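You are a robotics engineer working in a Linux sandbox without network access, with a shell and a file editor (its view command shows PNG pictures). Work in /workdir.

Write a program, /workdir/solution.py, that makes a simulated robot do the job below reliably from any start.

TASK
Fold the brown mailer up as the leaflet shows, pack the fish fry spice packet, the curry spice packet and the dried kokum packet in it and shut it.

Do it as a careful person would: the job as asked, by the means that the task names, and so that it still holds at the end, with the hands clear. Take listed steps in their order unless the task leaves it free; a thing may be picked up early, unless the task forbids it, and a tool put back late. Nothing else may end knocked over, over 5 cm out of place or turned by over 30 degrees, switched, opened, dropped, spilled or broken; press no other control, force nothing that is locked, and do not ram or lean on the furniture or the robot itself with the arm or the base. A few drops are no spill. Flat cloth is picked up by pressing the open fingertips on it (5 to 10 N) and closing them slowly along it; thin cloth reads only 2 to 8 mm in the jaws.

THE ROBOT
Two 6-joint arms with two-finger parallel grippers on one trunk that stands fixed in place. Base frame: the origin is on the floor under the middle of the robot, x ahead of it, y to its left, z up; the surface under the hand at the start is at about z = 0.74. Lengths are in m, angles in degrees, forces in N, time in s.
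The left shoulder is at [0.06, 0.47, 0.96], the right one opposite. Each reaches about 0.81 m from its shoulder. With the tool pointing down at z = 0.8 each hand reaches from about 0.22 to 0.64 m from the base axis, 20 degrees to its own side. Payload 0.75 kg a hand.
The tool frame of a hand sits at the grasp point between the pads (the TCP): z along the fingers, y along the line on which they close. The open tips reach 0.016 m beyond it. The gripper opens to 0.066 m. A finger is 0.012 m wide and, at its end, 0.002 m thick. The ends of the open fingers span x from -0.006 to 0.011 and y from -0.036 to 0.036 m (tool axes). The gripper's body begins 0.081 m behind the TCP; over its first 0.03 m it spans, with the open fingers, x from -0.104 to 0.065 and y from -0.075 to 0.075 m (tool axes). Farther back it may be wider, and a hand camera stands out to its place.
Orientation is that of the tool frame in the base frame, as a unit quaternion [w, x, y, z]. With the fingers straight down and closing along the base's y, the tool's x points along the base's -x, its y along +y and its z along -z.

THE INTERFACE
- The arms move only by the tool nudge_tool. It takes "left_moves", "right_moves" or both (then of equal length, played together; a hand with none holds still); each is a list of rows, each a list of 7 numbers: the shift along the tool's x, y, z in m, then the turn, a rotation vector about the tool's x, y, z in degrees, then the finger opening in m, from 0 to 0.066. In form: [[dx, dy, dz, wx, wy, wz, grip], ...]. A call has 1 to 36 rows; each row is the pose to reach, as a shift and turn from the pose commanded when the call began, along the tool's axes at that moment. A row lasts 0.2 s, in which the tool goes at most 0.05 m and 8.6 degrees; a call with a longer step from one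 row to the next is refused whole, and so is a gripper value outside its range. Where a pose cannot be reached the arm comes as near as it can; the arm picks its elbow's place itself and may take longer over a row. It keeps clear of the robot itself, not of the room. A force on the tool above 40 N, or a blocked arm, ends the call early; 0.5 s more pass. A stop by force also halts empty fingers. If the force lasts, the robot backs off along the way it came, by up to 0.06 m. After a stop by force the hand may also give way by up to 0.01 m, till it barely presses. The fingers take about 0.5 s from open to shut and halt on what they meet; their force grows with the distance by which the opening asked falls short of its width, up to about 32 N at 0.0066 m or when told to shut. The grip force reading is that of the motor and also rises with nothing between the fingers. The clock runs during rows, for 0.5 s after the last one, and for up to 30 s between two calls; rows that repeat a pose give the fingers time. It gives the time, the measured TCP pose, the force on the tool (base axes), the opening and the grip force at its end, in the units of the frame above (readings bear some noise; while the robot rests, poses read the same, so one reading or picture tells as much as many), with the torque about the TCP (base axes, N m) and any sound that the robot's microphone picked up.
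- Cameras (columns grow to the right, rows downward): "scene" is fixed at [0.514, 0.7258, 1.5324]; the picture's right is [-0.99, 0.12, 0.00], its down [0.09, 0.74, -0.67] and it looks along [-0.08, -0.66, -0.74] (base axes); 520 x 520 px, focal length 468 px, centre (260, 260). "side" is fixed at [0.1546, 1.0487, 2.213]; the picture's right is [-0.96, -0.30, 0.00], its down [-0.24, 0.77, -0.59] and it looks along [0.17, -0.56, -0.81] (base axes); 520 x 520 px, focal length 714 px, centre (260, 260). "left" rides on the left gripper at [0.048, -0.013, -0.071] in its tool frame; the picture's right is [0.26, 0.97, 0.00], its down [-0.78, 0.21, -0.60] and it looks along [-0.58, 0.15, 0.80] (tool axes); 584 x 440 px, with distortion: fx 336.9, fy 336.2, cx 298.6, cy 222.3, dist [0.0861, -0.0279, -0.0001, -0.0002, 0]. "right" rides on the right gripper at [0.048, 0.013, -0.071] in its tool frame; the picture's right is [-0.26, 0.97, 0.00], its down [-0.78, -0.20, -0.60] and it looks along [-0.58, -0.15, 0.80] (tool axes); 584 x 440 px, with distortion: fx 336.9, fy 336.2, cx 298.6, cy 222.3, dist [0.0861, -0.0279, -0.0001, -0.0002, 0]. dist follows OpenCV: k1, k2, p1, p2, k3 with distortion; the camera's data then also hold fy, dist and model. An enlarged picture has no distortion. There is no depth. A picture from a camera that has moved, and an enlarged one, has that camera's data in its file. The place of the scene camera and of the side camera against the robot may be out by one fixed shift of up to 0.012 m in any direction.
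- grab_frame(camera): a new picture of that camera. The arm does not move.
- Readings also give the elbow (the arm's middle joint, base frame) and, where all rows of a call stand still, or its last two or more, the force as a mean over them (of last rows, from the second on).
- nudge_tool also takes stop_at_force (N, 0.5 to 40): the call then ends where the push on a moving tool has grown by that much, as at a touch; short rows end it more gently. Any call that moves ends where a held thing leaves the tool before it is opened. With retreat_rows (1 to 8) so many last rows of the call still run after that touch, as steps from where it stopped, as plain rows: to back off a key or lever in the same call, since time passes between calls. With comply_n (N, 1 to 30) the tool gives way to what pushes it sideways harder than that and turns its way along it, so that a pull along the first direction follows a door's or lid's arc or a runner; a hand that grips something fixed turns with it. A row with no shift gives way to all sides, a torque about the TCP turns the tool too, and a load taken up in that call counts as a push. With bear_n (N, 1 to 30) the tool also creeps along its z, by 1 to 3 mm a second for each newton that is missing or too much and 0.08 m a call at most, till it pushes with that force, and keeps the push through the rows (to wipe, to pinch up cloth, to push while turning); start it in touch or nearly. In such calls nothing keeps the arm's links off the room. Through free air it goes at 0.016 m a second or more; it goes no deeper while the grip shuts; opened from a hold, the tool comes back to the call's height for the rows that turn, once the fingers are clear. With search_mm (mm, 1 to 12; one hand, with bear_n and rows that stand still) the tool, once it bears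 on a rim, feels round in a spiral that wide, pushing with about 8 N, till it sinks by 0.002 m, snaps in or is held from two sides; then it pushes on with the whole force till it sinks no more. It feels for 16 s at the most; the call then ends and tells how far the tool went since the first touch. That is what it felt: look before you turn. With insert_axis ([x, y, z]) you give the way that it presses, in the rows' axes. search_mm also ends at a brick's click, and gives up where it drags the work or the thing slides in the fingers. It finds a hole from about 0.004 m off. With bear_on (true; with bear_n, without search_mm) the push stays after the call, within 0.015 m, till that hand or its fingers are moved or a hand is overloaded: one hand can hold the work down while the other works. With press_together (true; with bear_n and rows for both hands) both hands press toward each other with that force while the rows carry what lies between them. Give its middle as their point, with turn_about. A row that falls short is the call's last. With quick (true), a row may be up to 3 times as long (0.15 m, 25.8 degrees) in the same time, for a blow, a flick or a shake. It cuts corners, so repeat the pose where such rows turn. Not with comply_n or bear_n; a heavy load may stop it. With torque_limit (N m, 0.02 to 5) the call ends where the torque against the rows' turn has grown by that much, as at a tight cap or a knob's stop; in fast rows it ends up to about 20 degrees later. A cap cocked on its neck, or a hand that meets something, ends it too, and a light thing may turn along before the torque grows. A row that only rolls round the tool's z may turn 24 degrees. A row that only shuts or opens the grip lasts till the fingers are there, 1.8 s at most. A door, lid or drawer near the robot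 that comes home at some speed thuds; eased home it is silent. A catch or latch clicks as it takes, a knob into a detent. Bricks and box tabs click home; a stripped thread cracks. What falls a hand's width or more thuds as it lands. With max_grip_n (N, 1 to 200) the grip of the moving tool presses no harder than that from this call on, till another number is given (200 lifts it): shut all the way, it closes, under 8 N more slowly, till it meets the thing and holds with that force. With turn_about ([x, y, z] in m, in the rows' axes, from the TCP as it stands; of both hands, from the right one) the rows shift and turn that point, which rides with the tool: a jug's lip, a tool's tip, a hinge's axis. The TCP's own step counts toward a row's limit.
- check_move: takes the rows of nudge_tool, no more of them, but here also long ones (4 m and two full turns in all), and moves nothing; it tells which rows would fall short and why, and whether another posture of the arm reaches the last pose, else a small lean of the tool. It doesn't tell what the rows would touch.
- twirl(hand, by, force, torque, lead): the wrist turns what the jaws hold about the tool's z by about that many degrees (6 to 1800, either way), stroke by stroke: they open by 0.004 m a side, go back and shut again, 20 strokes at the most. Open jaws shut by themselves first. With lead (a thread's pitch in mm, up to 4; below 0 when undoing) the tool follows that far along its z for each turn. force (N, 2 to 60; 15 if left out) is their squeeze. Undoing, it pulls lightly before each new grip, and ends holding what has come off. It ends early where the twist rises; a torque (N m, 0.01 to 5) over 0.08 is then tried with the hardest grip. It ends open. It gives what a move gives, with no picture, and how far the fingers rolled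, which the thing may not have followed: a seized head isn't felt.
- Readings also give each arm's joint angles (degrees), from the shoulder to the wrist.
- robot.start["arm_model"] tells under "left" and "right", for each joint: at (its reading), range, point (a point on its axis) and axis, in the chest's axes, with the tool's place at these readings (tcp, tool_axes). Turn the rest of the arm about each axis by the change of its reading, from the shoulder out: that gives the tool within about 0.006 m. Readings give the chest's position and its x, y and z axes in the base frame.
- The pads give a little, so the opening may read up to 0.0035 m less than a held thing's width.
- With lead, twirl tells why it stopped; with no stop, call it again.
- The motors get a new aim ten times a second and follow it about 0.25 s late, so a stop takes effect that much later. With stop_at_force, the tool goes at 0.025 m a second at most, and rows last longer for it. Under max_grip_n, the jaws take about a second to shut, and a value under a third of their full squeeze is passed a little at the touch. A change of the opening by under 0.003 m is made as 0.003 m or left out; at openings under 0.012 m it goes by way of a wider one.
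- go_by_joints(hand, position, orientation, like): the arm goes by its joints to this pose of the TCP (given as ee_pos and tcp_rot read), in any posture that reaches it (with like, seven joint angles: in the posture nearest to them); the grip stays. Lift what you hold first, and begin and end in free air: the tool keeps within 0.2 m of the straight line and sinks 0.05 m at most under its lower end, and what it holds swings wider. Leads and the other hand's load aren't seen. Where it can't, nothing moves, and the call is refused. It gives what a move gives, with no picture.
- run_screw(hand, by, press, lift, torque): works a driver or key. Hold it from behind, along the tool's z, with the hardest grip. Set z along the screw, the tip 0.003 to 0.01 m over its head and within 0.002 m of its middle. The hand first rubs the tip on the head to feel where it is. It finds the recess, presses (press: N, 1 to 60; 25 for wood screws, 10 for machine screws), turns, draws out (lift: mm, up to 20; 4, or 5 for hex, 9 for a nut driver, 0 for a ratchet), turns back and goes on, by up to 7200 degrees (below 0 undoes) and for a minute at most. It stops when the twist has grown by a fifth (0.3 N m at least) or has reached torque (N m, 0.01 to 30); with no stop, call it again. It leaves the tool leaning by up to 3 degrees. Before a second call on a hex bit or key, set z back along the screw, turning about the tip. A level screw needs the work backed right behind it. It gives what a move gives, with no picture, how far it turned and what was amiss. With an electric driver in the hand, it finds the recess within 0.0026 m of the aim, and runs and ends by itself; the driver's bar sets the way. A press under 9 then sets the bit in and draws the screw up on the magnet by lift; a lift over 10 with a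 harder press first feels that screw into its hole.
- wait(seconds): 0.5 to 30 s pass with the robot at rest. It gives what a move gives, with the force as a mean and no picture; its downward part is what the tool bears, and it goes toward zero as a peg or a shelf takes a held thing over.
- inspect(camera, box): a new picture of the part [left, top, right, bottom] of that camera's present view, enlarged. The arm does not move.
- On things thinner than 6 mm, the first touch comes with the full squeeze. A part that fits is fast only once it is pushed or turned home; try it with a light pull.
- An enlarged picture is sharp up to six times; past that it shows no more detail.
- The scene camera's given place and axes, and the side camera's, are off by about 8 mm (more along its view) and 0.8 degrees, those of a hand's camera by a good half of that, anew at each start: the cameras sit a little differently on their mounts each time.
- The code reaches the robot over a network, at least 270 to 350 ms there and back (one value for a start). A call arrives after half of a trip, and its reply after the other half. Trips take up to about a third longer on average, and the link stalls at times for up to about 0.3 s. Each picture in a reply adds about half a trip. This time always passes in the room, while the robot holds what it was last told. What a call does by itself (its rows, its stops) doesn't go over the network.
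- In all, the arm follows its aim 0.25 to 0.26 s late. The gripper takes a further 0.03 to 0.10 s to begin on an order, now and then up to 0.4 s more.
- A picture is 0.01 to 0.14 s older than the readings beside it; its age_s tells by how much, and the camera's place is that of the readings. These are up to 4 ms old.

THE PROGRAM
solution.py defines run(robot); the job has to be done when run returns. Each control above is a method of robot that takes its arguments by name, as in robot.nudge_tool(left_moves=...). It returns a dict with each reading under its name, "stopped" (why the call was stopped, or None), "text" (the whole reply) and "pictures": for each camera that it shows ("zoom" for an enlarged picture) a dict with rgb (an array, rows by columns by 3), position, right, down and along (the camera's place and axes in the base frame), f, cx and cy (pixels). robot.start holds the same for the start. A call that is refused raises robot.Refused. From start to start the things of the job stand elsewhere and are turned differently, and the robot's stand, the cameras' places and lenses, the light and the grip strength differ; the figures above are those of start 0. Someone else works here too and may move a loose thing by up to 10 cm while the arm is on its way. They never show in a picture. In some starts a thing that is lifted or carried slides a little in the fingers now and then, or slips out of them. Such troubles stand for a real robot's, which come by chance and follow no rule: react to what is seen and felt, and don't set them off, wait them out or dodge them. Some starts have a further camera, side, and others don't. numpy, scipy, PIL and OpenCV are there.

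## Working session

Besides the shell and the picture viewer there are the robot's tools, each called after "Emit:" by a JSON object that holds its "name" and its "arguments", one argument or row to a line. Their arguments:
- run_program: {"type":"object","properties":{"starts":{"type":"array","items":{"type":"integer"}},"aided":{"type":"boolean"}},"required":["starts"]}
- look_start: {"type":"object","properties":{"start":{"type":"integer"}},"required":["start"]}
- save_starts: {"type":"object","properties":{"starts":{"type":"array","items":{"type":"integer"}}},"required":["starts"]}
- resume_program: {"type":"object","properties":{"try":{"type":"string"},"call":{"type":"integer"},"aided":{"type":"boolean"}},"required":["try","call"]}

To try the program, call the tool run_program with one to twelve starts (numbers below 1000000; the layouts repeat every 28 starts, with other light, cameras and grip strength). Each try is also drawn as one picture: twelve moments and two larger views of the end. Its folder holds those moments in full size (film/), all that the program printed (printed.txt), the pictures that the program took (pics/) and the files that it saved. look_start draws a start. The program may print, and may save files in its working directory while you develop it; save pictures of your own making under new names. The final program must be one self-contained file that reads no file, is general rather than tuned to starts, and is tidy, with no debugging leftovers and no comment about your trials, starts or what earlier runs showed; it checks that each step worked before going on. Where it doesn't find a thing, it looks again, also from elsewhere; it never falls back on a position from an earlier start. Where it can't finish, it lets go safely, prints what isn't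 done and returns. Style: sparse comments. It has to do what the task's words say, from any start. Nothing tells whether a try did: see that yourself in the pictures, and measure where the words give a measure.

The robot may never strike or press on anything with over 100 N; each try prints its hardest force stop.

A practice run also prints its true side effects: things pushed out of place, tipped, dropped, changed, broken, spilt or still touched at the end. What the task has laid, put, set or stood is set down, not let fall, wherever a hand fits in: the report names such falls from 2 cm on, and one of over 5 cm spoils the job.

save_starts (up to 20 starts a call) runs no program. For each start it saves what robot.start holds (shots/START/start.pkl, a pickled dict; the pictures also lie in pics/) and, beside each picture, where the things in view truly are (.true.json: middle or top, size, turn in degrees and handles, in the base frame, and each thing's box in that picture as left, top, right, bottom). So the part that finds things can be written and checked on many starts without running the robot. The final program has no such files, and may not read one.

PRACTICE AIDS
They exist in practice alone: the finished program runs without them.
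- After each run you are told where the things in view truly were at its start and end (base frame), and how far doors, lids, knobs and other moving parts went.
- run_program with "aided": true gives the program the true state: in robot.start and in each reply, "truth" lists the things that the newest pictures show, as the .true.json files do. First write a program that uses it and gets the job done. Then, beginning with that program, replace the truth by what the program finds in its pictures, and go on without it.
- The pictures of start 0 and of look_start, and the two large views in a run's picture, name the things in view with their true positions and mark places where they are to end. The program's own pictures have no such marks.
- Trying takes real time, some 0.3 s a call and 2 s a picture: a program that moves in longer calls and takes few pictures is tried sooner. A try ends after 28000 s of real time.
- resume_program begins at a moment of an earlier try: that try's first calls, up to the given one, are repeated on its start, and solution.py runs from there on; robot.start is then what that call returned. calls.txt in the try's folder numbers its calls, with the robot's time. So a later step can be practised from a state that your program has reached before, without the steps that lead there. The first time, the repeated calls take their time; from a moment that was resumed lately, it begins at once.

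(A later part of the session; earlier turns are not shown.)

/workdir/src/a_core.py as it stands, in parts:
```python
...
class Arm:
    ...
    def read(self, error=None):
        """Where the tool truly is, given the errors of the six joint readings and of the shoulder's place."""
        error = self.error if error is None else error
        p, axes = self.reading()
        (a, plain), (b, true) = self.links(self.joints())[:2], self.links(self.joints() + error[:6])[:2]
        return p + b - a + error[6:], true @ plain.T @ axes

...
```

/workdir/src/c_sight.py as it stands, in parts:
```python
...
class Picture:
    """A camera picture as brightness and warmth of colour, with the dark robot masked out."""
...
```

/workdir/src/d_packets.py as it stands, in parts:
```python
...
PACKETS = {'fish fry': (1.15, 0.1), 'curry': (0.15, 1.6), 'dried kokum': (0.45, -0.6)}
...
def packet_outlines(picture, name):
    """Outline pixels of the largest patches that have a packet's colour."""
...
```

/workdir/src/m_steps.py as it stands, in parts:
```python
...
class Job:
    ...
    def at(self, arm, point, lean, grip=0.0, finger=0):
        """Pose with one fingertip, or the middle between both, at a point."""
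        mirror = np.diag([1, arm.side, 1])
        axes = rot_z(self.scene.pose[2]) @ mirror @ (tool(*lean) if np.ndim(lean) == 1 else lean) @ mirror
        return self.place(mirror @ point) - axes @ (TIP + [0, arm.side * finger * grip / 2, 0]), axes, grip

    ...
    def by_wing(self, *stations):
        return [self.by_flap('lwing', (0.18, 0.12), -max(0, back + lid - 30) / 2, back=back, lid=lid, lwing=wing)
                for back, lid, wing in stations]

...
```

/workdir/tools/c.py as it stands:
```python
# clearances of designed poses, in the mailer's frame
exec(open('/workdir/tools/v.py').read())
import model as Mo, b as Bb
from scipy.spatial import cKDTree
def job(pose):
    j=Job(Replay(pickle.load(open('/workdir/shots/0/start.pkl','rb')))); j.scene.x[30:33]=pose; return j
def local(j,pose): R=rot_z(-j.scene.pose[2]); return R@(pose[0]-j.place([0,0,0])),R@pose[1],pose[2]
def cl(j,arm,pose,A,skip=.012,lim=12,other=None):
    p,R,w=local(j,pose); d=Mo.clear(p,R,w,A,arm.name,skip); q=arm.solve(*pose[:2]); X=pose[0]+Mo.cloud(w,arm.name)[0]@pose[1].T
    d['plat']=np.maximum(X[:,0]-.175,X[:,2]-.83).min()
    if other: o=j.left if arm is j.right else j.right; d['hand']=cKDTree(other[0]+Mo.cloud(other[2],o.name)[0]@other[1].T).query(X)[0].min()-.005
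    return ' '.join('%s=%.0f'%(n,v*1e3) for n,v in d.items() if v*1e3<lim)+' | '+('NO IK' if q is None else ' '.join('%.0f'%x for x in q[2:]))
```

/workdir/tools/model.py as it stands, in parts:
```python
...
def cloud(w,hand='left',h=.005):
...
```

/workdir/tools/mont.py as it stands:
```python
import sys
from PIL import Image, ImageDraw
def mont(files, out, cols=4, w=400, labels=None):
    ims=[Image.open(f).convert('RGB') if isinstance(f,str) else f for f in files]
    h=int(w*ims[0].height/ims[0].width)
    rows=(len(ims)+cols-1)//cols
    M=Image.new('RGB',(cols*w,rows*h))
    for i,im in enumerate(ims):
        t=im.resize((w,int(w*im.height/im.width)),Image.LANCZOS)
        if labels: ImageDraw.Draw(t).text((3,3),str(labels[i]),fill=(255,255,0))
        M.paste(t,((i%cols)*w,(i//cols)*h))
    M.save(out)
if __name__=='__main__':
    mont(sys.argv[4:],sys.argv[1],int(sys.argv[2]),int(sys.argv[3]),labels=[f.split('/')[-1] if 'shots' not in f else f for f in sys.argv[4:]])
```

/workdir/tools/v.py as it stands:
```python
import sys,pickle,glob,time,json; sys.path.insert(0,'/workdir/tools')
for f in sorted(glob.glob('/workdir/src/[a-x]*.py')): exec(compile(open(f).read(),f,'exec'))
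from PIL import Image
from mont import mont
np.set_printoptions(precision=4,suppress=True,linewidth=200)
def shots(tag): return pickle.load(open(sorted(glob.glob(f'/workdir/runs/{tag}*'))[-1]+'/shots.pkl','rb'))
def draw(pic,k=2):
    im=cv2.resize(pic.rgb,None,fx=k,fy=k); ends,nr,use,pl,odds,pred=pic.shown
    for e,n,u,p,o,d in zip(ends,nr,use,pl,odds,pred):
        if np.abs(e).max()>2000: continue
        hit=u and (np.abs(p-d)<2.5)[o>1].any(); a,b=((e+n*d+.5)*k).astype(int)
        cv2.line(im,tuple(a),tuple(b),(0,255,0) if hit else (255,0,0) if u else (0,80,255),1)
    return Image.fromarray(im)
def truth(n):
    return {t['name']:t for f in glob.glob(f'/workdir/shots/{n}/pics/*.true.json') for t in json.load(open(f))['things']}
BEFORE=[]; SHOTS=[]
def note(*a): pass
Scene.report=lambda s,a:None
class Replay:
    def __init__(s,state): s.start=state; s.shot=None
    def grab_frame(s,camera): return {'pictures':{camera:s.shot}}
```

View /workdir/view/m1.png

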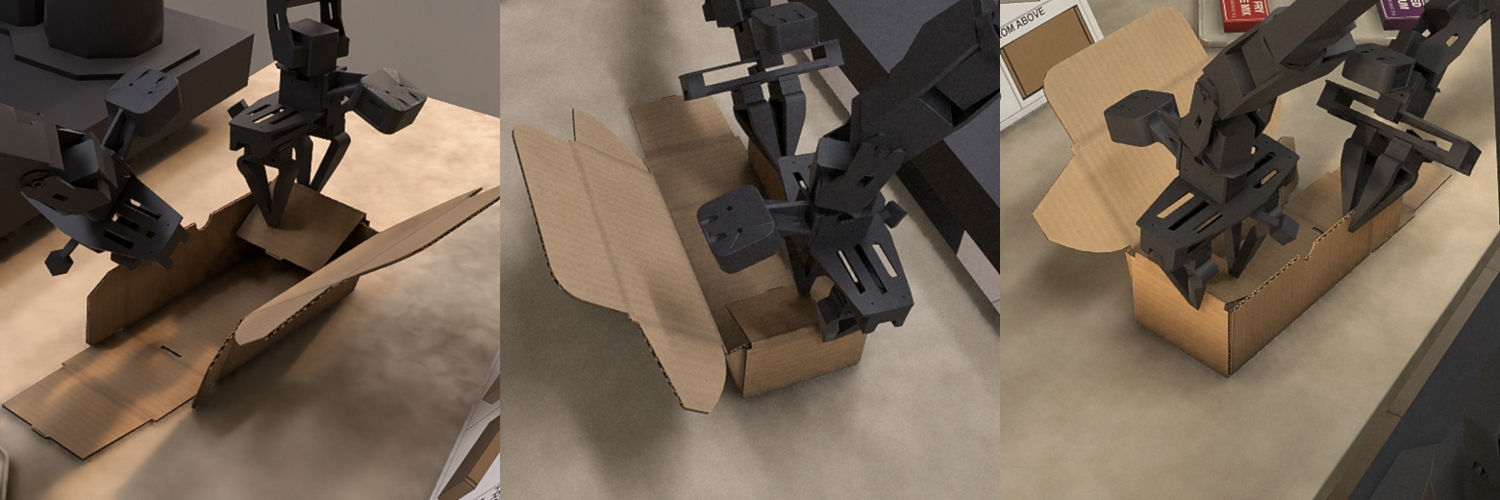

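```bash
cd /workdir && for s in 4 25 0 13; do echo "== $s"; awk '/>> back_wall$/{f=1} f{print} />> front_wall/{if(f)exit}' runs/068_start$s/log.txt | grep -v "^LEAN" | tail -11 | sed 's/  */ /g; s/\[ /[/g; s/ \]/]/g' | sed -E 's/ (tuck|rfe)=[^ ]*//g' | cut -c1-170; done
```

```text
== 4
## 63 pinched 2.0 | 376 253 -1 -1/0 back=38 lwing=22
64 120s l [379 386 845] [3 0 11] F [-2 3 22] w2.7 | 371 255 -1 1/0 back=147 lbe=-27 lid=-62 lwing=-16 rbe=-27 rwing=-19
65 127s l [376 386 842] [0 0 8] F [-2 4 20] w2.4 | 371 255 -1 1/0 back=150 lbe=-39 lid=-64 lwing=-16 rbe=-36 rwing=-21
## 65 farthest w 2.4 | 371 255 -1 1/0 back=150 lbe=-39 lid=-64 lwing=-16 rbe=-36 rwing=-21
66 130s l [484 391 856] [-3 5 -2] F [-4 1 -2] w2.0 | 372 255 -1 1/0 back=80 lbe=-19 lid=-32 lwing=-6 rbe=-18
67 131s l [486 388 857] [-2 2 0] F [-4 -2 1] w36.0 | 372 255 -1 1/0 back=79 lbe=-19 lid=-31 lwing=-3 rbe=-18
68 132s l [489 456 889] [-1 1 1] F [0 0 -2] w36.0 | 372 255 -1 1/0 back=79 lbe=-19 lid=-31 lwing=-3 rbe=-18 rwing=-9
69 134s r [340 187 799] [-2 0 -1] F [1 5 -2] w0.0 | 371 253 -1 1/0 back=79 lbe=-19 lid=-31 lwing=-3 rbe=-18 rwing=-9
70 136s l [314 435 931] [0 0 0] F [2 0 0] w66.0 | 371 253 -1 1/0 back=79 lid=-31 lwing=-3 rbe=-18 rwing=-9
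## 71 look l 81/138/140/m69/m127/m130 4 -0 -0.0 back=80(79) lid=-32(-31) lbe=-22 lwing=-17(-3)? rbe=-19(-18) rwing=-9(-9)
## 71 136s >> front_wall
== 25
## 71 pinched 1.8 | 382 248 -1 -5/0 back=40 lwing=23
72 138s l [385 389 846] [2 2 11] F [-3 4 24] w2.6 | 376 251 -1 -2/0 back=146 lbe=-24 lid=-60 lwing=-16 rbe=-24 rwing=-17
73 145s l [383 389 842] [-1 2 8] F [-4 5 19] w2.3 | 376 251 -1 -2/0 back=150 lbe=-38 lid=-64 lwing=-16 rbe=-36 rwing=-19
## 73 farthest w 2.3 | 376 251 -1 -2/0 back=150 lbe=-38 lid=-64 lwing=-16 rbe=-36 rwing=-19
74 148s l [492 387 855] [-2 6 -3] F [-5 0 -2] w1.8 | 378 251 0 -3/0 back=79 lbe=-18 lid=-30 lwing=-6 rbe=-17
75 149s l [495 384 858] [0 3 0] F [-2 0 0] w35.9 | 378 250 -1 -3/0 back=79 lbe=-18 lid=-30 lwing=-4 rbe=-17
76 150s l [500 452 889] [-1 1 1] F [-4 -1 1] w35.9 | 378 250 -1 -3/0 back=79 lbe=-18 lid=-30 lwing=-4 rbe=-17 rwing=-8
77 152s r [339 189 801] [-1 -1 0] F [2 4 -3] w0.0 | 377 248 -1 -3/0 back=79 lbe=-18 lid=-30 lwing=-4 rbe=-17 rwing=-8
78 154s l [322 440 930] [-1 1 -1] F [2 0 0] w65.8 | 377 248 -1 -3/0 back=79 lid=-30 lwing=-4 rbe=-17 rwing=-8
## 79 look l 79/154/159/m18/m127/m143 0 6 0.4 back=80(79) lid=-31(-30) lbe=-21 lwing=-1(-4)? rbe=-18(-17) rwing=-7(-8)
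## 79 154s >> front_wall
== 0
## 69 pinched 1.8 | 389 245 -1 -5/0 back=39 lwing=23
70 133s l [394 382 847] [1 3 12] F [-4 6 23] w2.5 | 382 248 -1 -1/0 back=144 lbe=-19 lid=-58 lwing=-17 rbe=-19 rwing=-16
71 140s l [392 381 843] [-1 3 9] F [-2 5 17] w2.5 | 382 248 -1 -2/0 back=148 lbe=-30 lid=-62 lwing=-17 rbe=-30 rwing=-18
## 71 farthest w 2.5 | 382 248 -1 -2/0 back=148 lbe=-30 lid=-62 lwing=-17 rbe=-30 rwing=-18
72 142s l [503 378 855] [-2 7 -3] F [-4 1 -2] w2.0 | 384 247 -1 -3/0 back=78 lbe=-14 lid=-29 lwing=-6 rbe=-14
73 144s l [505 373 858] [0 2 0] F [-4 -1 1] w35.8 | 385 247 -1 -3/0 back=78 lbe=-14 lid=-29 lwing=-4 rbe=-14
74 145s l [511 441 888] [0 0 0] F [-4 -2 1] w35.8 | 385 247 -1 -3/0 back=78 lbe=-14 lid=-29 lwing=-4 rbe=-14 rwing=-7
75 147s r [348 179 799] [0 -1 -1] F [2 4 -3] w0.0 | 384 245 -1 -3/0 back=77 lbe=-14 lid=-29 lwing=-3 rbe=-14 rwing=-7
76 149s l [332 431 930] [-2 0 -1] F [3 1 -1] w65.9 | 384 245 -1 -3/0 back=77 lid=-29 lwing=-3 rbe=-14 rwing=-7
## 77 look l 73/138/140/m-36/m127/m129 1 1 0.2 back=78(77) lid=-30(-29) lbe=-14 lwing=11(-3)? rbe=-15(-14) rwing=-7(-7)
## 77 149s >> front_wall
== 13
## 100 pinched 2.1 | 381 253 -1 -2/0 back=39 lwing=21
101 184s l [375 389 845] [2 2 11] F [-3 4 22] w2.4 | 374 256 -1 2/0 back=141 lbe=-12 lid=-54 lwing=-17 rbe=-12 rwing=-8
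102 191s l [374 389 844] [1 2 9] F [-3 4 20] w2.4 | 374 256 -1 2/0 back=143 lbe=-17 lid=-56 lwing=-17 rbe=-17 rwing=-11
## 102 farthest w 2.4 | 374 256 -1 2/0 back=143 lbe=-17 lid=-56 lwing=-17 rbe=-17 rwing=-11
103 193s l [481 388 855] [-3 1 -3] F [-5 -1 -2] w2.1 | 379 254 0 -1/0 back=79 lbe=-5 lid=-29 lwing=-5 rbe=-5
104 195s l [482 387 855] [-3 1 -3] F [0 0 0] w36.0 | 379 253 -1 -1/0 back=77 lbe=-5 lid=-29 lwing=-3 rbe=-5
105 197s l [486 459 888] [-2 2 0] F [1 0 -2] w36.0 | 379 253 -1 -1/0 back=77 lbe=-5 lid=-29 lwing=-2 rbe=-5
106 198s r [343 182 799] [-2 -2 0] F [0 3 -2] w0.0 | 379 251 -1 -1/0 back=77 lbe=-5 lid=-29 lwing=-2 rbe=-5
107 200s l [309 437 930] [-2 1 -1] F [3 0 1] w66.1 | 379 251 -1 -1/0 back=77 lid=-29 lwing=-2 rbe=-5
## 108 look l 65/123/126 -3 2 0.1 back=77(77) lid=-29(-29) lbe=-8 lwing=7(-2)? rbe=-6(-5)
## 108 200s >> front_wall1
```

```bash
cd /workdir && for s in 0 13; do grep -B3 -m1 "TROUBLE" runs/068_start$s/log.txt | sed 's/  */ /g; s/\[ /[/g; s/ \]/]/g' | sed -E 's/ \(the readings.*\|/ |/' | cut -c1-220; done
cat > /tmp/t.py <<'E'
exec(open('/workdir/tools/c.py').read())
for pose in ((.39,.23,-6),):
    j=job(pose)
    for hp in ((-.028,.06,.003),(-.06,.06,.003),(-.07,.06,.003)):
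        H=j.at(j.right,hp,(-62,45,0)); print('holder',hp)
        for b,l in ((132,-48),(150,-62),(165,-70),(172,-75)):
            A=dict(back=b,lid=l,lwing=-12,rwing=-12,lbe=-40*(b>140),rbe=-40*(b>140)); P=j.by_wing((b,l,-10))[0]
            print('  ',b,l,'R:',cl(j,j.right,H,A,other=P),' L:',cl(j,j.left,P,A,skip=.05) if hp[0]==-.06 else '')
E
python3 /tmp/t.py
```

```text
301 593s l [305 216 832] [-1 0 4] F [-1 0 25] w0.0 | 325 111 -1 3/0 lbe=90 lfe=90 lin=85 lout=90 ltop=95 lwing=94 rfe=90 rin=85 rout=90 rtop=95 rwing=-7
302 595s r [267 -20 864] [10 56 -61] F [-1 -1 1] w66.1 stopped in row 5 (left hand): the force on the tool passed its limit at 40 N | 327 117 -1 2/0 front=90 lbe=90 lfe=90 lin=86 lout=90 ltop=95 lwing=94 rfe=90 rin=85 ro
303 596s l [304 216 829] [-2 0 2] F [-1 -2 16] w0.0 | 327 117 -1 2/0 front=90 lbe=90 lfe=90 lin=86 lout=90 ltop=95 lwing=94 rfe=90 rin=85 rout=90 rtop=95
## TROUBLE a move was cut short [('right_wing', 1505), ('fold_wing', 1483), ('hold_wall', 1314), ('hold', 859), ('look', 826), ('travel', 222), ('travel', 291), ('play', 281)]
## 37 look l 143 -1 3 0.2
38 67s l [276 382 937] [-1 1 1] F [-2 1 -2] w65.8 | 299 247 0 0/0 
39 69s r [278 51 761] [-105 -72 -86] F [2 5 1] w0.0 stopped in row 2 (right hand): the force on the tool passed its limit at 40 N | 306 262 -1 0/0 
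## TROUBLE a move was cut short [('back_wall', 1023), ('raise_back', 996), ('hold', 857), ('travel', 222), ('travel', 291), ('play', 281)]
holder (-0.028, 0.06, 0.003)
   132 -48 R: base=4 front=10 rwing=-1 table=7 | 54 -26 19 33  L: 
   150 -62 R: base=4 front=10 back=8 lid=5 tuck=-1 rwing=-1 table=7 | 54 -26 19 33  L: 
   165 -70 R: base=4 front=10 back=3 lid=-1 tuck=0 rwing=-1 table=7 | 54 -26 19 33  L: 
   172 -75 R: base=4 front=10 back=4 lid=-1 tuck=0 rwing=-1 table=7 | 54 -26 19 33  L: 
holder (-0.06, 0.06, 0.003)
   132 -48 R: base=10 front=4 table=7 | 58 -34 19 44  L:  | 103 53 87 -137
   150 -62 R: base=10 front=4 table=7 | 58 -34 19 44  L:  | 109 53 81 -144
   165 -70 R: base=10 front=4 tuck=6 rwing=-1 table=7 | 58 -34 19 44  L:  | 117 55 73 -154
   172 -75 R: base=10 front=4 tuck=-1 rwing=-0 table=7 | 58 -34 19 44  L:  | 119 55 70 -157
holder (-0.07, 0.06, 0.003)
   132 -48 R: front=4 table=7 | 59 -37 19 47  L: 
   150 -62 R: front=4 table=7 | 59 -37 19 47  L: 
   165 -70 R: front=4 rwing=9 table=7 | 59 -37 19 47  L: 
   172 -75 R: front=4 tuck=8 rwing=6 table=7 | 59 -37 19 47  L: 
```

```bash
cd /workdir && grep -B24 -m1 "TROUBLE" runs/068_start13/log.txt | sed 's/  */ /g; s/\[ /[/g; s/ \]/]/g' | sed -E 's/ \(the readings.*\|/ |/' | cut -c1-200; for s in 11 21; do ./nt 068_start$s | awk '/>> pack$/{f=1} f{print}' | sed -E 's/ (lid|tuck|[lr]wing|[lr][bf]e|[lr]top|[lr]in|[lr]out|front|back)=[^ ]*//g' | head -24 | cut -c1-200; done
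```

```text
25 47s r [296 41 763] [-1 0 2] F [-2 -4 1] w0.0 | 318 233 0 8/0 
26 49s l [463 387 862] [0 -1 0] F [0 0 -2] w0.0 | 317 236 0 9/0 
26 49s r [295 44 873] [-1 3 11] F [2 1 -2] w0.0 | 317 236 0 9/0 
27 50s l [258 402 938] [-1 -1 -3] F [3 -1 0] w66.1 | 317 236 0 9/0 
## 28 look l 113/m105 -1 3 0.2
29 53s l [469 385 850] [-1 0 1] F [-3 2 0] w0.0 | 317 236 0 9/0 
29 53s r [351 24 859] [3 1 10] F [-2 -4 0] w0.0 | 317 236 0 9/0 
## jump right True [3. 1. 10.]
30 54s r [351 24 851] [3 0 2] F [-2 -4 0] w0.0 | 317 236 0 9/0 
31 56s l [470 386 768] [1 0 0] F [1 0 1] w0.0 | 317 236 0 9/0 
31 56s r [352 21 770] [3 -2 1] F [0 0 0] w0.0 | 317 236 0 9/0 
32 57s l [468 386 762] [-1 1 2] F [-2 0 18] w0.0 | 317 236 0 9/0 
32 57s r [350 19 761] [1 -5 1] F [-1 -4 15] w0.0 | 317 236 0 9/0 
33 61s l [471 369 762] [0 1 0] F [-1 4 8] w0.0 | 300 246 0 0/0 
33 61s r [277 33 760] [-12 0 -1] F [3 1 3] w0.0 | 300 246 0 0/0 
34 62s l [471 369 762] [0 -1 -100] F [1 2 3] w0.0 | 300 246 0 0/0 
34 62s r [275 34 760] [-1 0 -100] F [3 0 3] w0.0 | 300 246 0 0/0 
## 34 REACH right row 1 (row 1: the arm would meet the robot's body; short by 0.007 m and 1.0 degrees)
35 64s l [256 401 837] [-4 -2 -104] F [3 0 -1] w65.8 | 299 247 0 0/0 
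## jump left False [-4. -2. -104.]
36 65s l [253 404 936] [-6 0 -5] F [0 1 -2] w65.8 | 299 247 0 0/0 
## 37 look l 143 -1 3 0.2
38 67s l [276 382 937] [-1 1 1] F [-2 1 -2] w65.8 | 299 247 0 0/0 
39 69s r [278 51 761] [-105 -72 -86] F [2 5 1] w0.0 stopped in row 2 (right hand): the force on the tool passed its limit at 40 N | 306 262 -1 0/0 
## TROUBLE a move was cut short [('back_wall', 1023), ('raise_back', 996), ('hold', 857), ('travel', 222), ('travel', 291), ('play', 281)]
261 526s >> pack
263 look r 101/m72 6 -0 .2
glance fish .96 5 -1 3 0 curr .95 6 -1 -1 0 drie .94 10 -1 -5 1
glance fish .96 5 0 -0 0 curr .78 7 2 -3 0 drie .38 16 7 -10 1
272 down [-.1 .1 -.2] | 326 111 0 2/0
273 gripped 55.4 | 326 111 0 2/0
278 laid [-1.7 -1.4 .7] w 55.4 | 327 111 0 2/1
282 look r 128/m99 2 -0 -.3
inside fish fry .9540904180652066 3 0 1 -0 in box [. 3. 11.] yaw 91 tilt 0
glance curr .72 4 2 -2 0 drie .80 9 7 -7 1
glance curr .73 4 3 -3 0 drie .78 9 7 -7 1
glance curr .74 4 3 -3 0 drie .78 9 7 -7 1
glance curr .75 4 2 -3 0 drie .78 9 6 -6 1
glance curr .74 4 3 -3 0 drie .79 9 7 -7 1
glance curr .74 4 2 -3 0 drie .79 9 7 -7 1
glance curr .73 4 2 -3 0 drie .78 9 7 -7 1
glance curr .74 4 2 -3 0 drie .80 9 7 -7 1
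glance curr .73 4 2 -3 0 drie .81 9 6 -7 1
glance curr .74 4 2 -2 0 drie .78 9 7 -7 1
glance curr .73 4 2 -2 0 drie .76 10 8 -8 1
glance curr .74 5 2 -2 0 drie .79 9 6 -7 1
glance curr .74 4 3 -2 0 drie .78 10 8 -8 1
glance curr .73 4 3 -2 0 drie .79 9 7 -7 1
glance curr .73 4 2 -2 0 drie .79 9 7 -7 1
294 587s >> pack
296 look r 117 -1 -4 -.4
glance fish .94 1 -2 -7 -0 curr .95 2 -4 -7 -0 drie .93 -0 -5 -9 -1
glance fish .64 -4 -4 -9 0 curr .46 -4 -16 -39 90 drie .00 
glance fish .65 -4 -4 -9 0 curr .70 -9 -8 -9 1 drie .00 
glance fish .66 -4 -4 -9 -0 curr .70 -9 -8 -8 1 drie .00 
glance fish .66 -4 -5 -9 -0 curr .67 -9 -8 -9 1 drie .00 
glance fish .66 -4 -4 -9 -0 curr .69 -9 -7 -8 1 drie .00 
glance fish .66 -4 -4 -9 -0 curr .70 -9 -7 -8 1 drie .00 
glance fish .65 -4 -5 -9 -0 curr .70 -9 -8 -9 1 drie .00 
glance fish .64 -4 -4 -9 0 curr .37 -18 -38 -2 -90 drie .00 
glance fish .64 -4 -5 -9 0 curr .48 -9 -14 -46 89 drie .00 
glance fish .65 -4 -5 -9 0 curr .48 -14 -14 -52 89 drie .00 
glance fish .63 -4 -5 -9 0 curr .49 -16 -14 -54 89 drie .00 
glance fish .64 -4 -4 -9 0 curr .69 -9 -7 -9 1 drie .00 
glance fish .65 -4 -4 -9 0 curr .49 -13 -14 -50 89 drie .00 
glance fish .64 -4 -5 -9 0 curr .47 -8 -15 -44 90 drie .00 
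glance fish .65 -4 -5 -9 0 curr .47 -7 -15 -43 89 drie .00 
glance fish .64 -4 -5 -9 0 curr .47 -6 -15 -42 90 drie .00 
glance fish .64 -4 -4 -9 0 curr .47 -8 -15 -44 89 drie .00 
glance fish .66 -4 -5 -9 -0 curr .70 -9 -8 -9 1 drie .00 
TROUBLE the fish fry packet is not to be seen [('pack', 1435), ('locate', 1371)]
336 628s >> trouble2
343 look l 141/m111 0 -3 -.3
```

```bash
cd /workdir && cat > tools/pk.py <<'E'
# pk.py RUN:CALL:name ... : packet outlines in recorded pictures
exec(open('/workdir/tools/v.py').read())
ims=[]
for a in sys.argv[1:]:
    tag,n,name=a.split(':'); s=[s for s in shots(tag) if s['n']>=int(n) and s['box'] is None][0]; pic=Picture(s['pic']); im=pic.rgb.copy(); name=[k for k in PACKETS if k.startswith(name)][0]
    for o in packet_outlines(pic,name): im[o[:,1].astype(int),o[:,0].astype(int)]=(0,255,0)
    ims.append(Image.fromarray(im))
mont(ims,'/workdir/view/m1.png',2,700,sys.argv[1:])
E
python3 tools/pk.py 068_start11:285:curr 068_start21:300:fish; python3 - <<'E'
import pickle
C=pickle.load(open('/workdir/runs/068_start13/log.pkl','rb'))
for i in (32,33,34,35):
    c=C[i]; print(i+1,c['call'][0],{k:(len(v),[round(x,3) for x in v[-1]]) if k.endswith('moves') else v for k,v in c['call'][1].items()},{k:v for k,v in c.items() if 'reach' in k or k=='stopped'})
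E
grep -B3 -m1 "TROUBLE" runs/068_start11/log.txt | sed 's/  */ /g; s/\[ /[/g; s/ \]/]/g' | cut -c1-220
```

```text
33 nudge_tool {'left_moves': (14, [-0.012, -0.027, -0.004, 0.808, -0.742, 2.962, 0.0]), 'right_moves': (14, [0.01, 0.08, -0.025, -3.041, 0.722, -7.432, 0.0])} {'stopped': None}
34 nudge_tool {'left_moves': (5, [-0.023, 0.017, -0.116, -1.053, -2.509, -0.95, 0.0]), 'right_moves': (5, [-0.043, -0.023, -0.108, 2.144, -3.097, 2.315, 0.0])} {'stopped': None, 'right hand out of reach, approached as far as the arm can': "row 1 (row 1: the arm would meet the robot's body; short by 0.007 m and 1.0 degrees)"}
35 nudge_tool {'left_moves': (5, [0.206, -0.026, -0.105, 9.715, -7.911, 39.336, 0.066]), 'quick': True} {'stopped': None}
36 go_by_joints {'hand': 'left', 'position': [0.26083004372786, 0.4016338039418118, 0.9411608071035098], 'orientation': [0.14306602001373528, 0.4739697970883184, 0.8667800425293531, -0.05980888929164645], 'like': [7.369170545210302, -32.331397168807094, 0.0, 144.93809345278743, 14.703232505014325, 55.68352539376734, -57.05258984178304]} {'stopped': None}
203 418s r [262 89 789] [11 3 3] F [2 3 -4] w0.0 | 352 251 -1 -5/0 front=89 lbe=90 lfe=90 lin=101 lout=90 ltop=80 lwing=-3
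## 203 REACH right row 3 (row 3: the arm would meet the robot's body; short by 0.014 m and 0.0 degrees)
## jump right True [11. 3. 3.]
## TROUBLE a move was refused: it found no way there; nothing moved [('right_ears', 1303), ('fold_ears', 1133), ('fold_in', 1118), ('travel', 222), ('travel', 296), ('jump', 228), ('call', 248)]
```

View /workdir/view/m1.png

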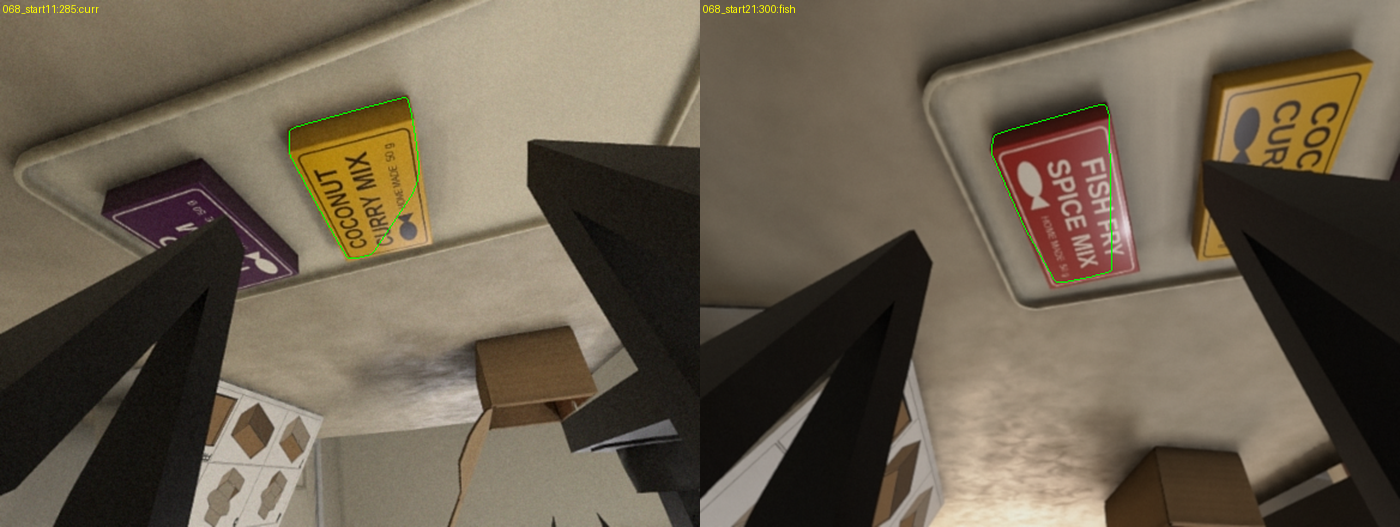

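```bash
cd /workdir && python3 - <<'E'
import pickle,glob,numpy as np
from scipy.spatial.transform import Rotation as R
seen=0
for d in sorted(glob.glob('runs/0[3-6]*')):
    try: C=pickle.load(open(d+'/log.pkl','rb'))
    except Exception: continue
    prev=None
    for i,c in enumerate(C):
        if not c or 'left_ee_pos' not in c: continue
        for k,v in c.items():
            if 'out of reach' in k and prev and 'call' in c and c['call'][0]=='nudge_tool':
                h=k.split()[0]; rows=c['call'][1].get(h+'_moves'); w,x,y,z=prev[h+'_tcp_rot']; M=R.from_quat([x,y,z,w]).as_matrix()
                got=M.T@(np.array(c[h+'_ee_pos'])-prev[h+'_ee_pos']); e=np.linalg.norm(np.array(rows)[:,:3]-got,axis=1)
                print(d[5:],i+1,h,len(rows),'rows; nearest',e.argmin()+1,'end err %.0f'%(e[-1]*1e3),'at',(np.array(c[h+'_ee_pos'])*1e3).round(),'dt %.1f'%(c['clock']-prev['clock']),v[:110])
        prev=c
E
```

```text
030_start23 104 right 2 rows; nearest 1 end err 15 at [353. 130. 769.] dt 1.3 row 1 (row 1: joint 6 at its end (1 is at the shoulder); short by 0.002 m and 3.0 degrees)
066_start0 105 left 36 rows; nearest 16 end err 12 at [388. 214. 806.] dt 4.3 row 17 (row 17: joint 6 at its end (1 is at the shoulder); short by 0.008 m and 8.0 degrees)
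066_start5 97 left 7 rows; nearest 5 end err 9 at [232. 451. 842.] dt 2.0 row 6 (row 6: the arm would meet the robot's body; short by 0.009 m and 4.0 degrees)
068_start11 203 right 4 rows; nearest 3 end err 15 at [252.  93. 789.] dt 1.6 row 3 (row 3: the arm would meet the robot's body; short by 0.014 m and 0.0 degrees)
068_start13 14 right 3 rows; nearest 2 end err 19 at [254. -53. 769.] dt 1.4 row 3 (row 3: the arm would meet the robot's body; short by 0.004 m and 0.0 degrees)
068_start13 15 right 3 rows; nearest 1 end err 17 at [253. -53. 768.] dt 1.1 row 1 (row 1: the arm would meet the robot's body; short by 0.006 m and 1.0 degrees)
068_start13 24 right 3 rows; nearest 2 end err 8 at [261. -53. 755.] dt 1.4 row 3 (row 3: the arm would meet the robot's body; short by 0.009 m and 1.0 degrees)
068_start13 34 right 5 rows; nearest 1 end err 119 at [275.  31. 753.] dt 1.1 row 1 (row 1: the arm would meet the robot's body; short by 0.007 m and 1.0 degrees)
```

```bash
cd /workdir && cat > /tmp/t.py <<'E'
exec(open('/workdir/tools/c.py').read())
out=[]
for d in sorted(glob.glob('/workdir/runs/06[6-8]*')):
    C=pickle.load(open(d+'/log.pkl','rb'))
    for i,c in enumerate(C):
        if not c or 'left_ee_pos' not in c: continue
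        for h in ('left','right'):
            w,x,y,z=c[h+'_tcp_rot']; M=Rotation.from_quat([x,y,z,w]).as_matrix(); p=np.array(c[h+'_ee_pos'])
            if p[0]>.34 or p[2]>.9: continue
            bad=any(k.startswith(h+' hand out') and 'body' in v for k,v in c.items())
            K=Mo.cloud(c[h+'_width'],h,.012)[0]; X=p+K@M.T; D=np.maximum(X[:,0]-.175,X[:,2]-.83); j=D.argmin()
            out.append((D[j],bad,d[14:],i+1,h,(p*1e3).round(),(X[j]*1e3).round(),(K[j]*1e3).round()))
out.sort(key=lambda o:o[0]); last=None
for n,o in enumerate(out):
    if o[1] or n<22: print('%.0f'%(o[0]*1e3),*o[1:])
E
python3 /tmp/t.py; sed -n 1,40p tools/model.py | cut -c1-220
```

```text
-4 True 068_start11 203 right [252.  93. 789.] [171.  12. 822.] [ 25.  75. -90.]
-4 False 068_start11 205 right [253.  93. 789.] [171.  12. 822.] [ 25.  75. -90.]
-4 False 068_start11 206 right [253.  92. 789.] [171.  11. 822.] [ 25.  75. -90.]
-3 False 068_start16 48 right [289. 202. 766.] [172. 170. 820.] [  25.   75. -107.]
-3 False 068_start16 49 right [289. 202. 766.] [172. 170. 820.] [  25.   75. -107.]
-3 False 068_start16 50 right [289. 202. 766.] [172. 170. 820.] [  25.   75. -107.]
-3 False 068_start16 51 right [289. 201. 766.] [172. 170. 820.] [  25.   75. -107.]
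-3 False 068_start16 52 right [289. 201. 766.] [172. 170. 820.] [  25.   75. -107.]
-2 False 068_start16 47 right [290. 201. 766.] [173. 170. 819.] [  25.   75. -107.]
-2 False 068_start16 43 right [290. 201. 766.] [173. 170. 819.] [  25.   75. -107.]
-2 False 068_start16 45 right [290. 201. 766.] [173. 170. 820.] [  25.   75. -107.]
-2 False 068_start16 46 right [290. 201. 766.] [173. 170. 820.] [  25.   75. -107.]
-1 True 068_start13 24 right [261. -53. 755.] [174. -55. 827.] [ 25.  75. -81.]
-1 False 068_start16 42 right [291. 204. 773.] [174. 173. 828.] [  25.   75. -107.]
1 False 068_start0 189 right [253.  81. 779.] [176.  20. 830.] [ -5.  75. -81.]
2 False 068_start13 83 right [296. 188. 755.] [177. 167. 811.] [  25.   75. -107.]
2 False 068_start13 80 right [296. 188. 755.] [177. 167. 812.] [  25.   75. -107.]
2 False 068_start13 79 right [296. 188. 755.] [177. 167. 812.] [  25.   75. -107.]
2 False 068_start13 81 right [296. 188. 755.] [177. 167. 812.] [  25.   75. -107.]
2 False 068_start13 82 right [296. 188. 755.] [177. 167. 812.] [  25.   75. -107.]
3 False 068_start21 252 right [268.  82. 791.] [178.  15. 832.] [ 25.  75. -90.]
3 False 068_start13 73 right [296. 191. 765.] [178. 172. 822.] [  25.   75. -107.]
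6 True 068_start13 34 right [275.  31. 753.] [181.   9. 836.] [ 25.  75. -98.]
11 True 068_start13 15 right [253. -53. 768.] [167. -56. 841.] [ 25.  75. -81.]
11 True 068_start13 14 right [254. -53. 769.] [167. -56. 841.] [ 25.  75. -81.]
22 True 066_start5 97 left [232. 451. 842.] [192. 426. 852.] [ 14. -45. -13.]
import sys; sys.path.insert(0,'/workdir/tools')
from b import *
from PIL import Image, ImageDraw
def _panels():
    P={'base':(None,None,None,[(-.0515,-.103),(.0515,-.103),(.0515,.103),(-.0515,.103)])}
    rect=lambda x0,x1,y0,y1:[(x0,y0),(x1,y0),(x1,y1),(x0,y1)]
    P['front']=('base',(-.0515,0),(0,1),rect(-.125,-.0515,-.1,.1))
    P['back']=('base',(.0515,0),(0,-1),rect(.0515,.125,-.1,.1))
    P['lid']=('back',(.125,0),(0,-1),rect(.125,.224,-.0924,.0924))
    P['tuck']=('lid',(.224,0),(0,-1),[(.224,-.088),(.272,-.088),(.286,-.082),(.292,-.068),(.292,.068),(.286,.082),(.272,.088),(.224,.088)])
    for n,s in (('l',1),('r',-1)):
        m=lambda Q,k=1:[(k*x,s*y) for x,y in Q]
        ear=[(.0545,.1),(.1225,.1),(.1225,.12),(.105,.148),(.0545,.148)]
        P[n+'fe']=('front',(0,s*.1),(s,0),m(ear,-1)); P[n+'be']=('back',(0,s*.1),(s,0),m(ear))
        P[n+'out']=('base',(0,s*.1032),(s,0),m(rect(-.053,.053,.1032,.1763)))
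        P[n+'top']=(n+'out',(0,s*.1763),(s,0),m(rect(-.049,.049,.1763,.1833)))
        P[n+'in']=(n+'top',(0,s*.1833),(s,0),m([(-.049,.1833),(.049,.1833),(.0465,.2555),(-.0465,.2555)]))
        P[n+'wing']=('lid',(0,s*.0924),(s,0),m([(.127,.0924),(.217,.0924),(.194,.156),(.17,.155),(.143,.126)]))
    return P
PANELS=_panels()
def frames(A):
    F={}
    for n,(par,piv,ax,poly) in PANELS.items():
        if par is None: F[n]=(np.eye(3),np.array([0,0,.0015])); continue
        R,t=F[par]; Q=Rv(np.radians(A.get(n,0))*np.array([*ax,0.])); p=np.array([*piv,0.])
        F[n]=(R@Q,t+R@(p-Q@p))
    return F
def _hp(poly):
    V=np.array(poly); E=np.roll(V,-1,0)-V; N=np.c_[E[:,1],-E[:,0]]; N/=np.linalg.norm(N,axis=1)[:,None]
    if (N@(V.mean(0))-(N*V).sum(1)).max()>0: N=-N
    return N,(N*V).sum(1)
HP={n:_hp(p[3]) for n,p in PANELS.items()}
def pdist(X,F,n):
    R,t=F[n]; L=(X-t)@R; N,c=HP[n]; d=(L[...,:2]@N.T-c).max(-1); z=np.abs(L[...,2])-.0015
    return np.where((d<0)&(z<0),np.maximum(d,z),np.hypot(np.maximum(d,0),np.maximum(z,0)))
def _box(x,y,z,h):
    ax=[np.linspace(a,b,int(np.ceil((b-a)/h))+1) for a,b in(x,y,z)]; G=np.stack(np.meshgrid(*ax,indexing='ij'),-1).reshape(-1,3)
    on=sum((G[:,i]==ax[i][0])|(G[:,i]==ax[i][-1]) for i in range(3))
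    return G[on>=2]
def cloud(w,hand='left',h=.005):
```

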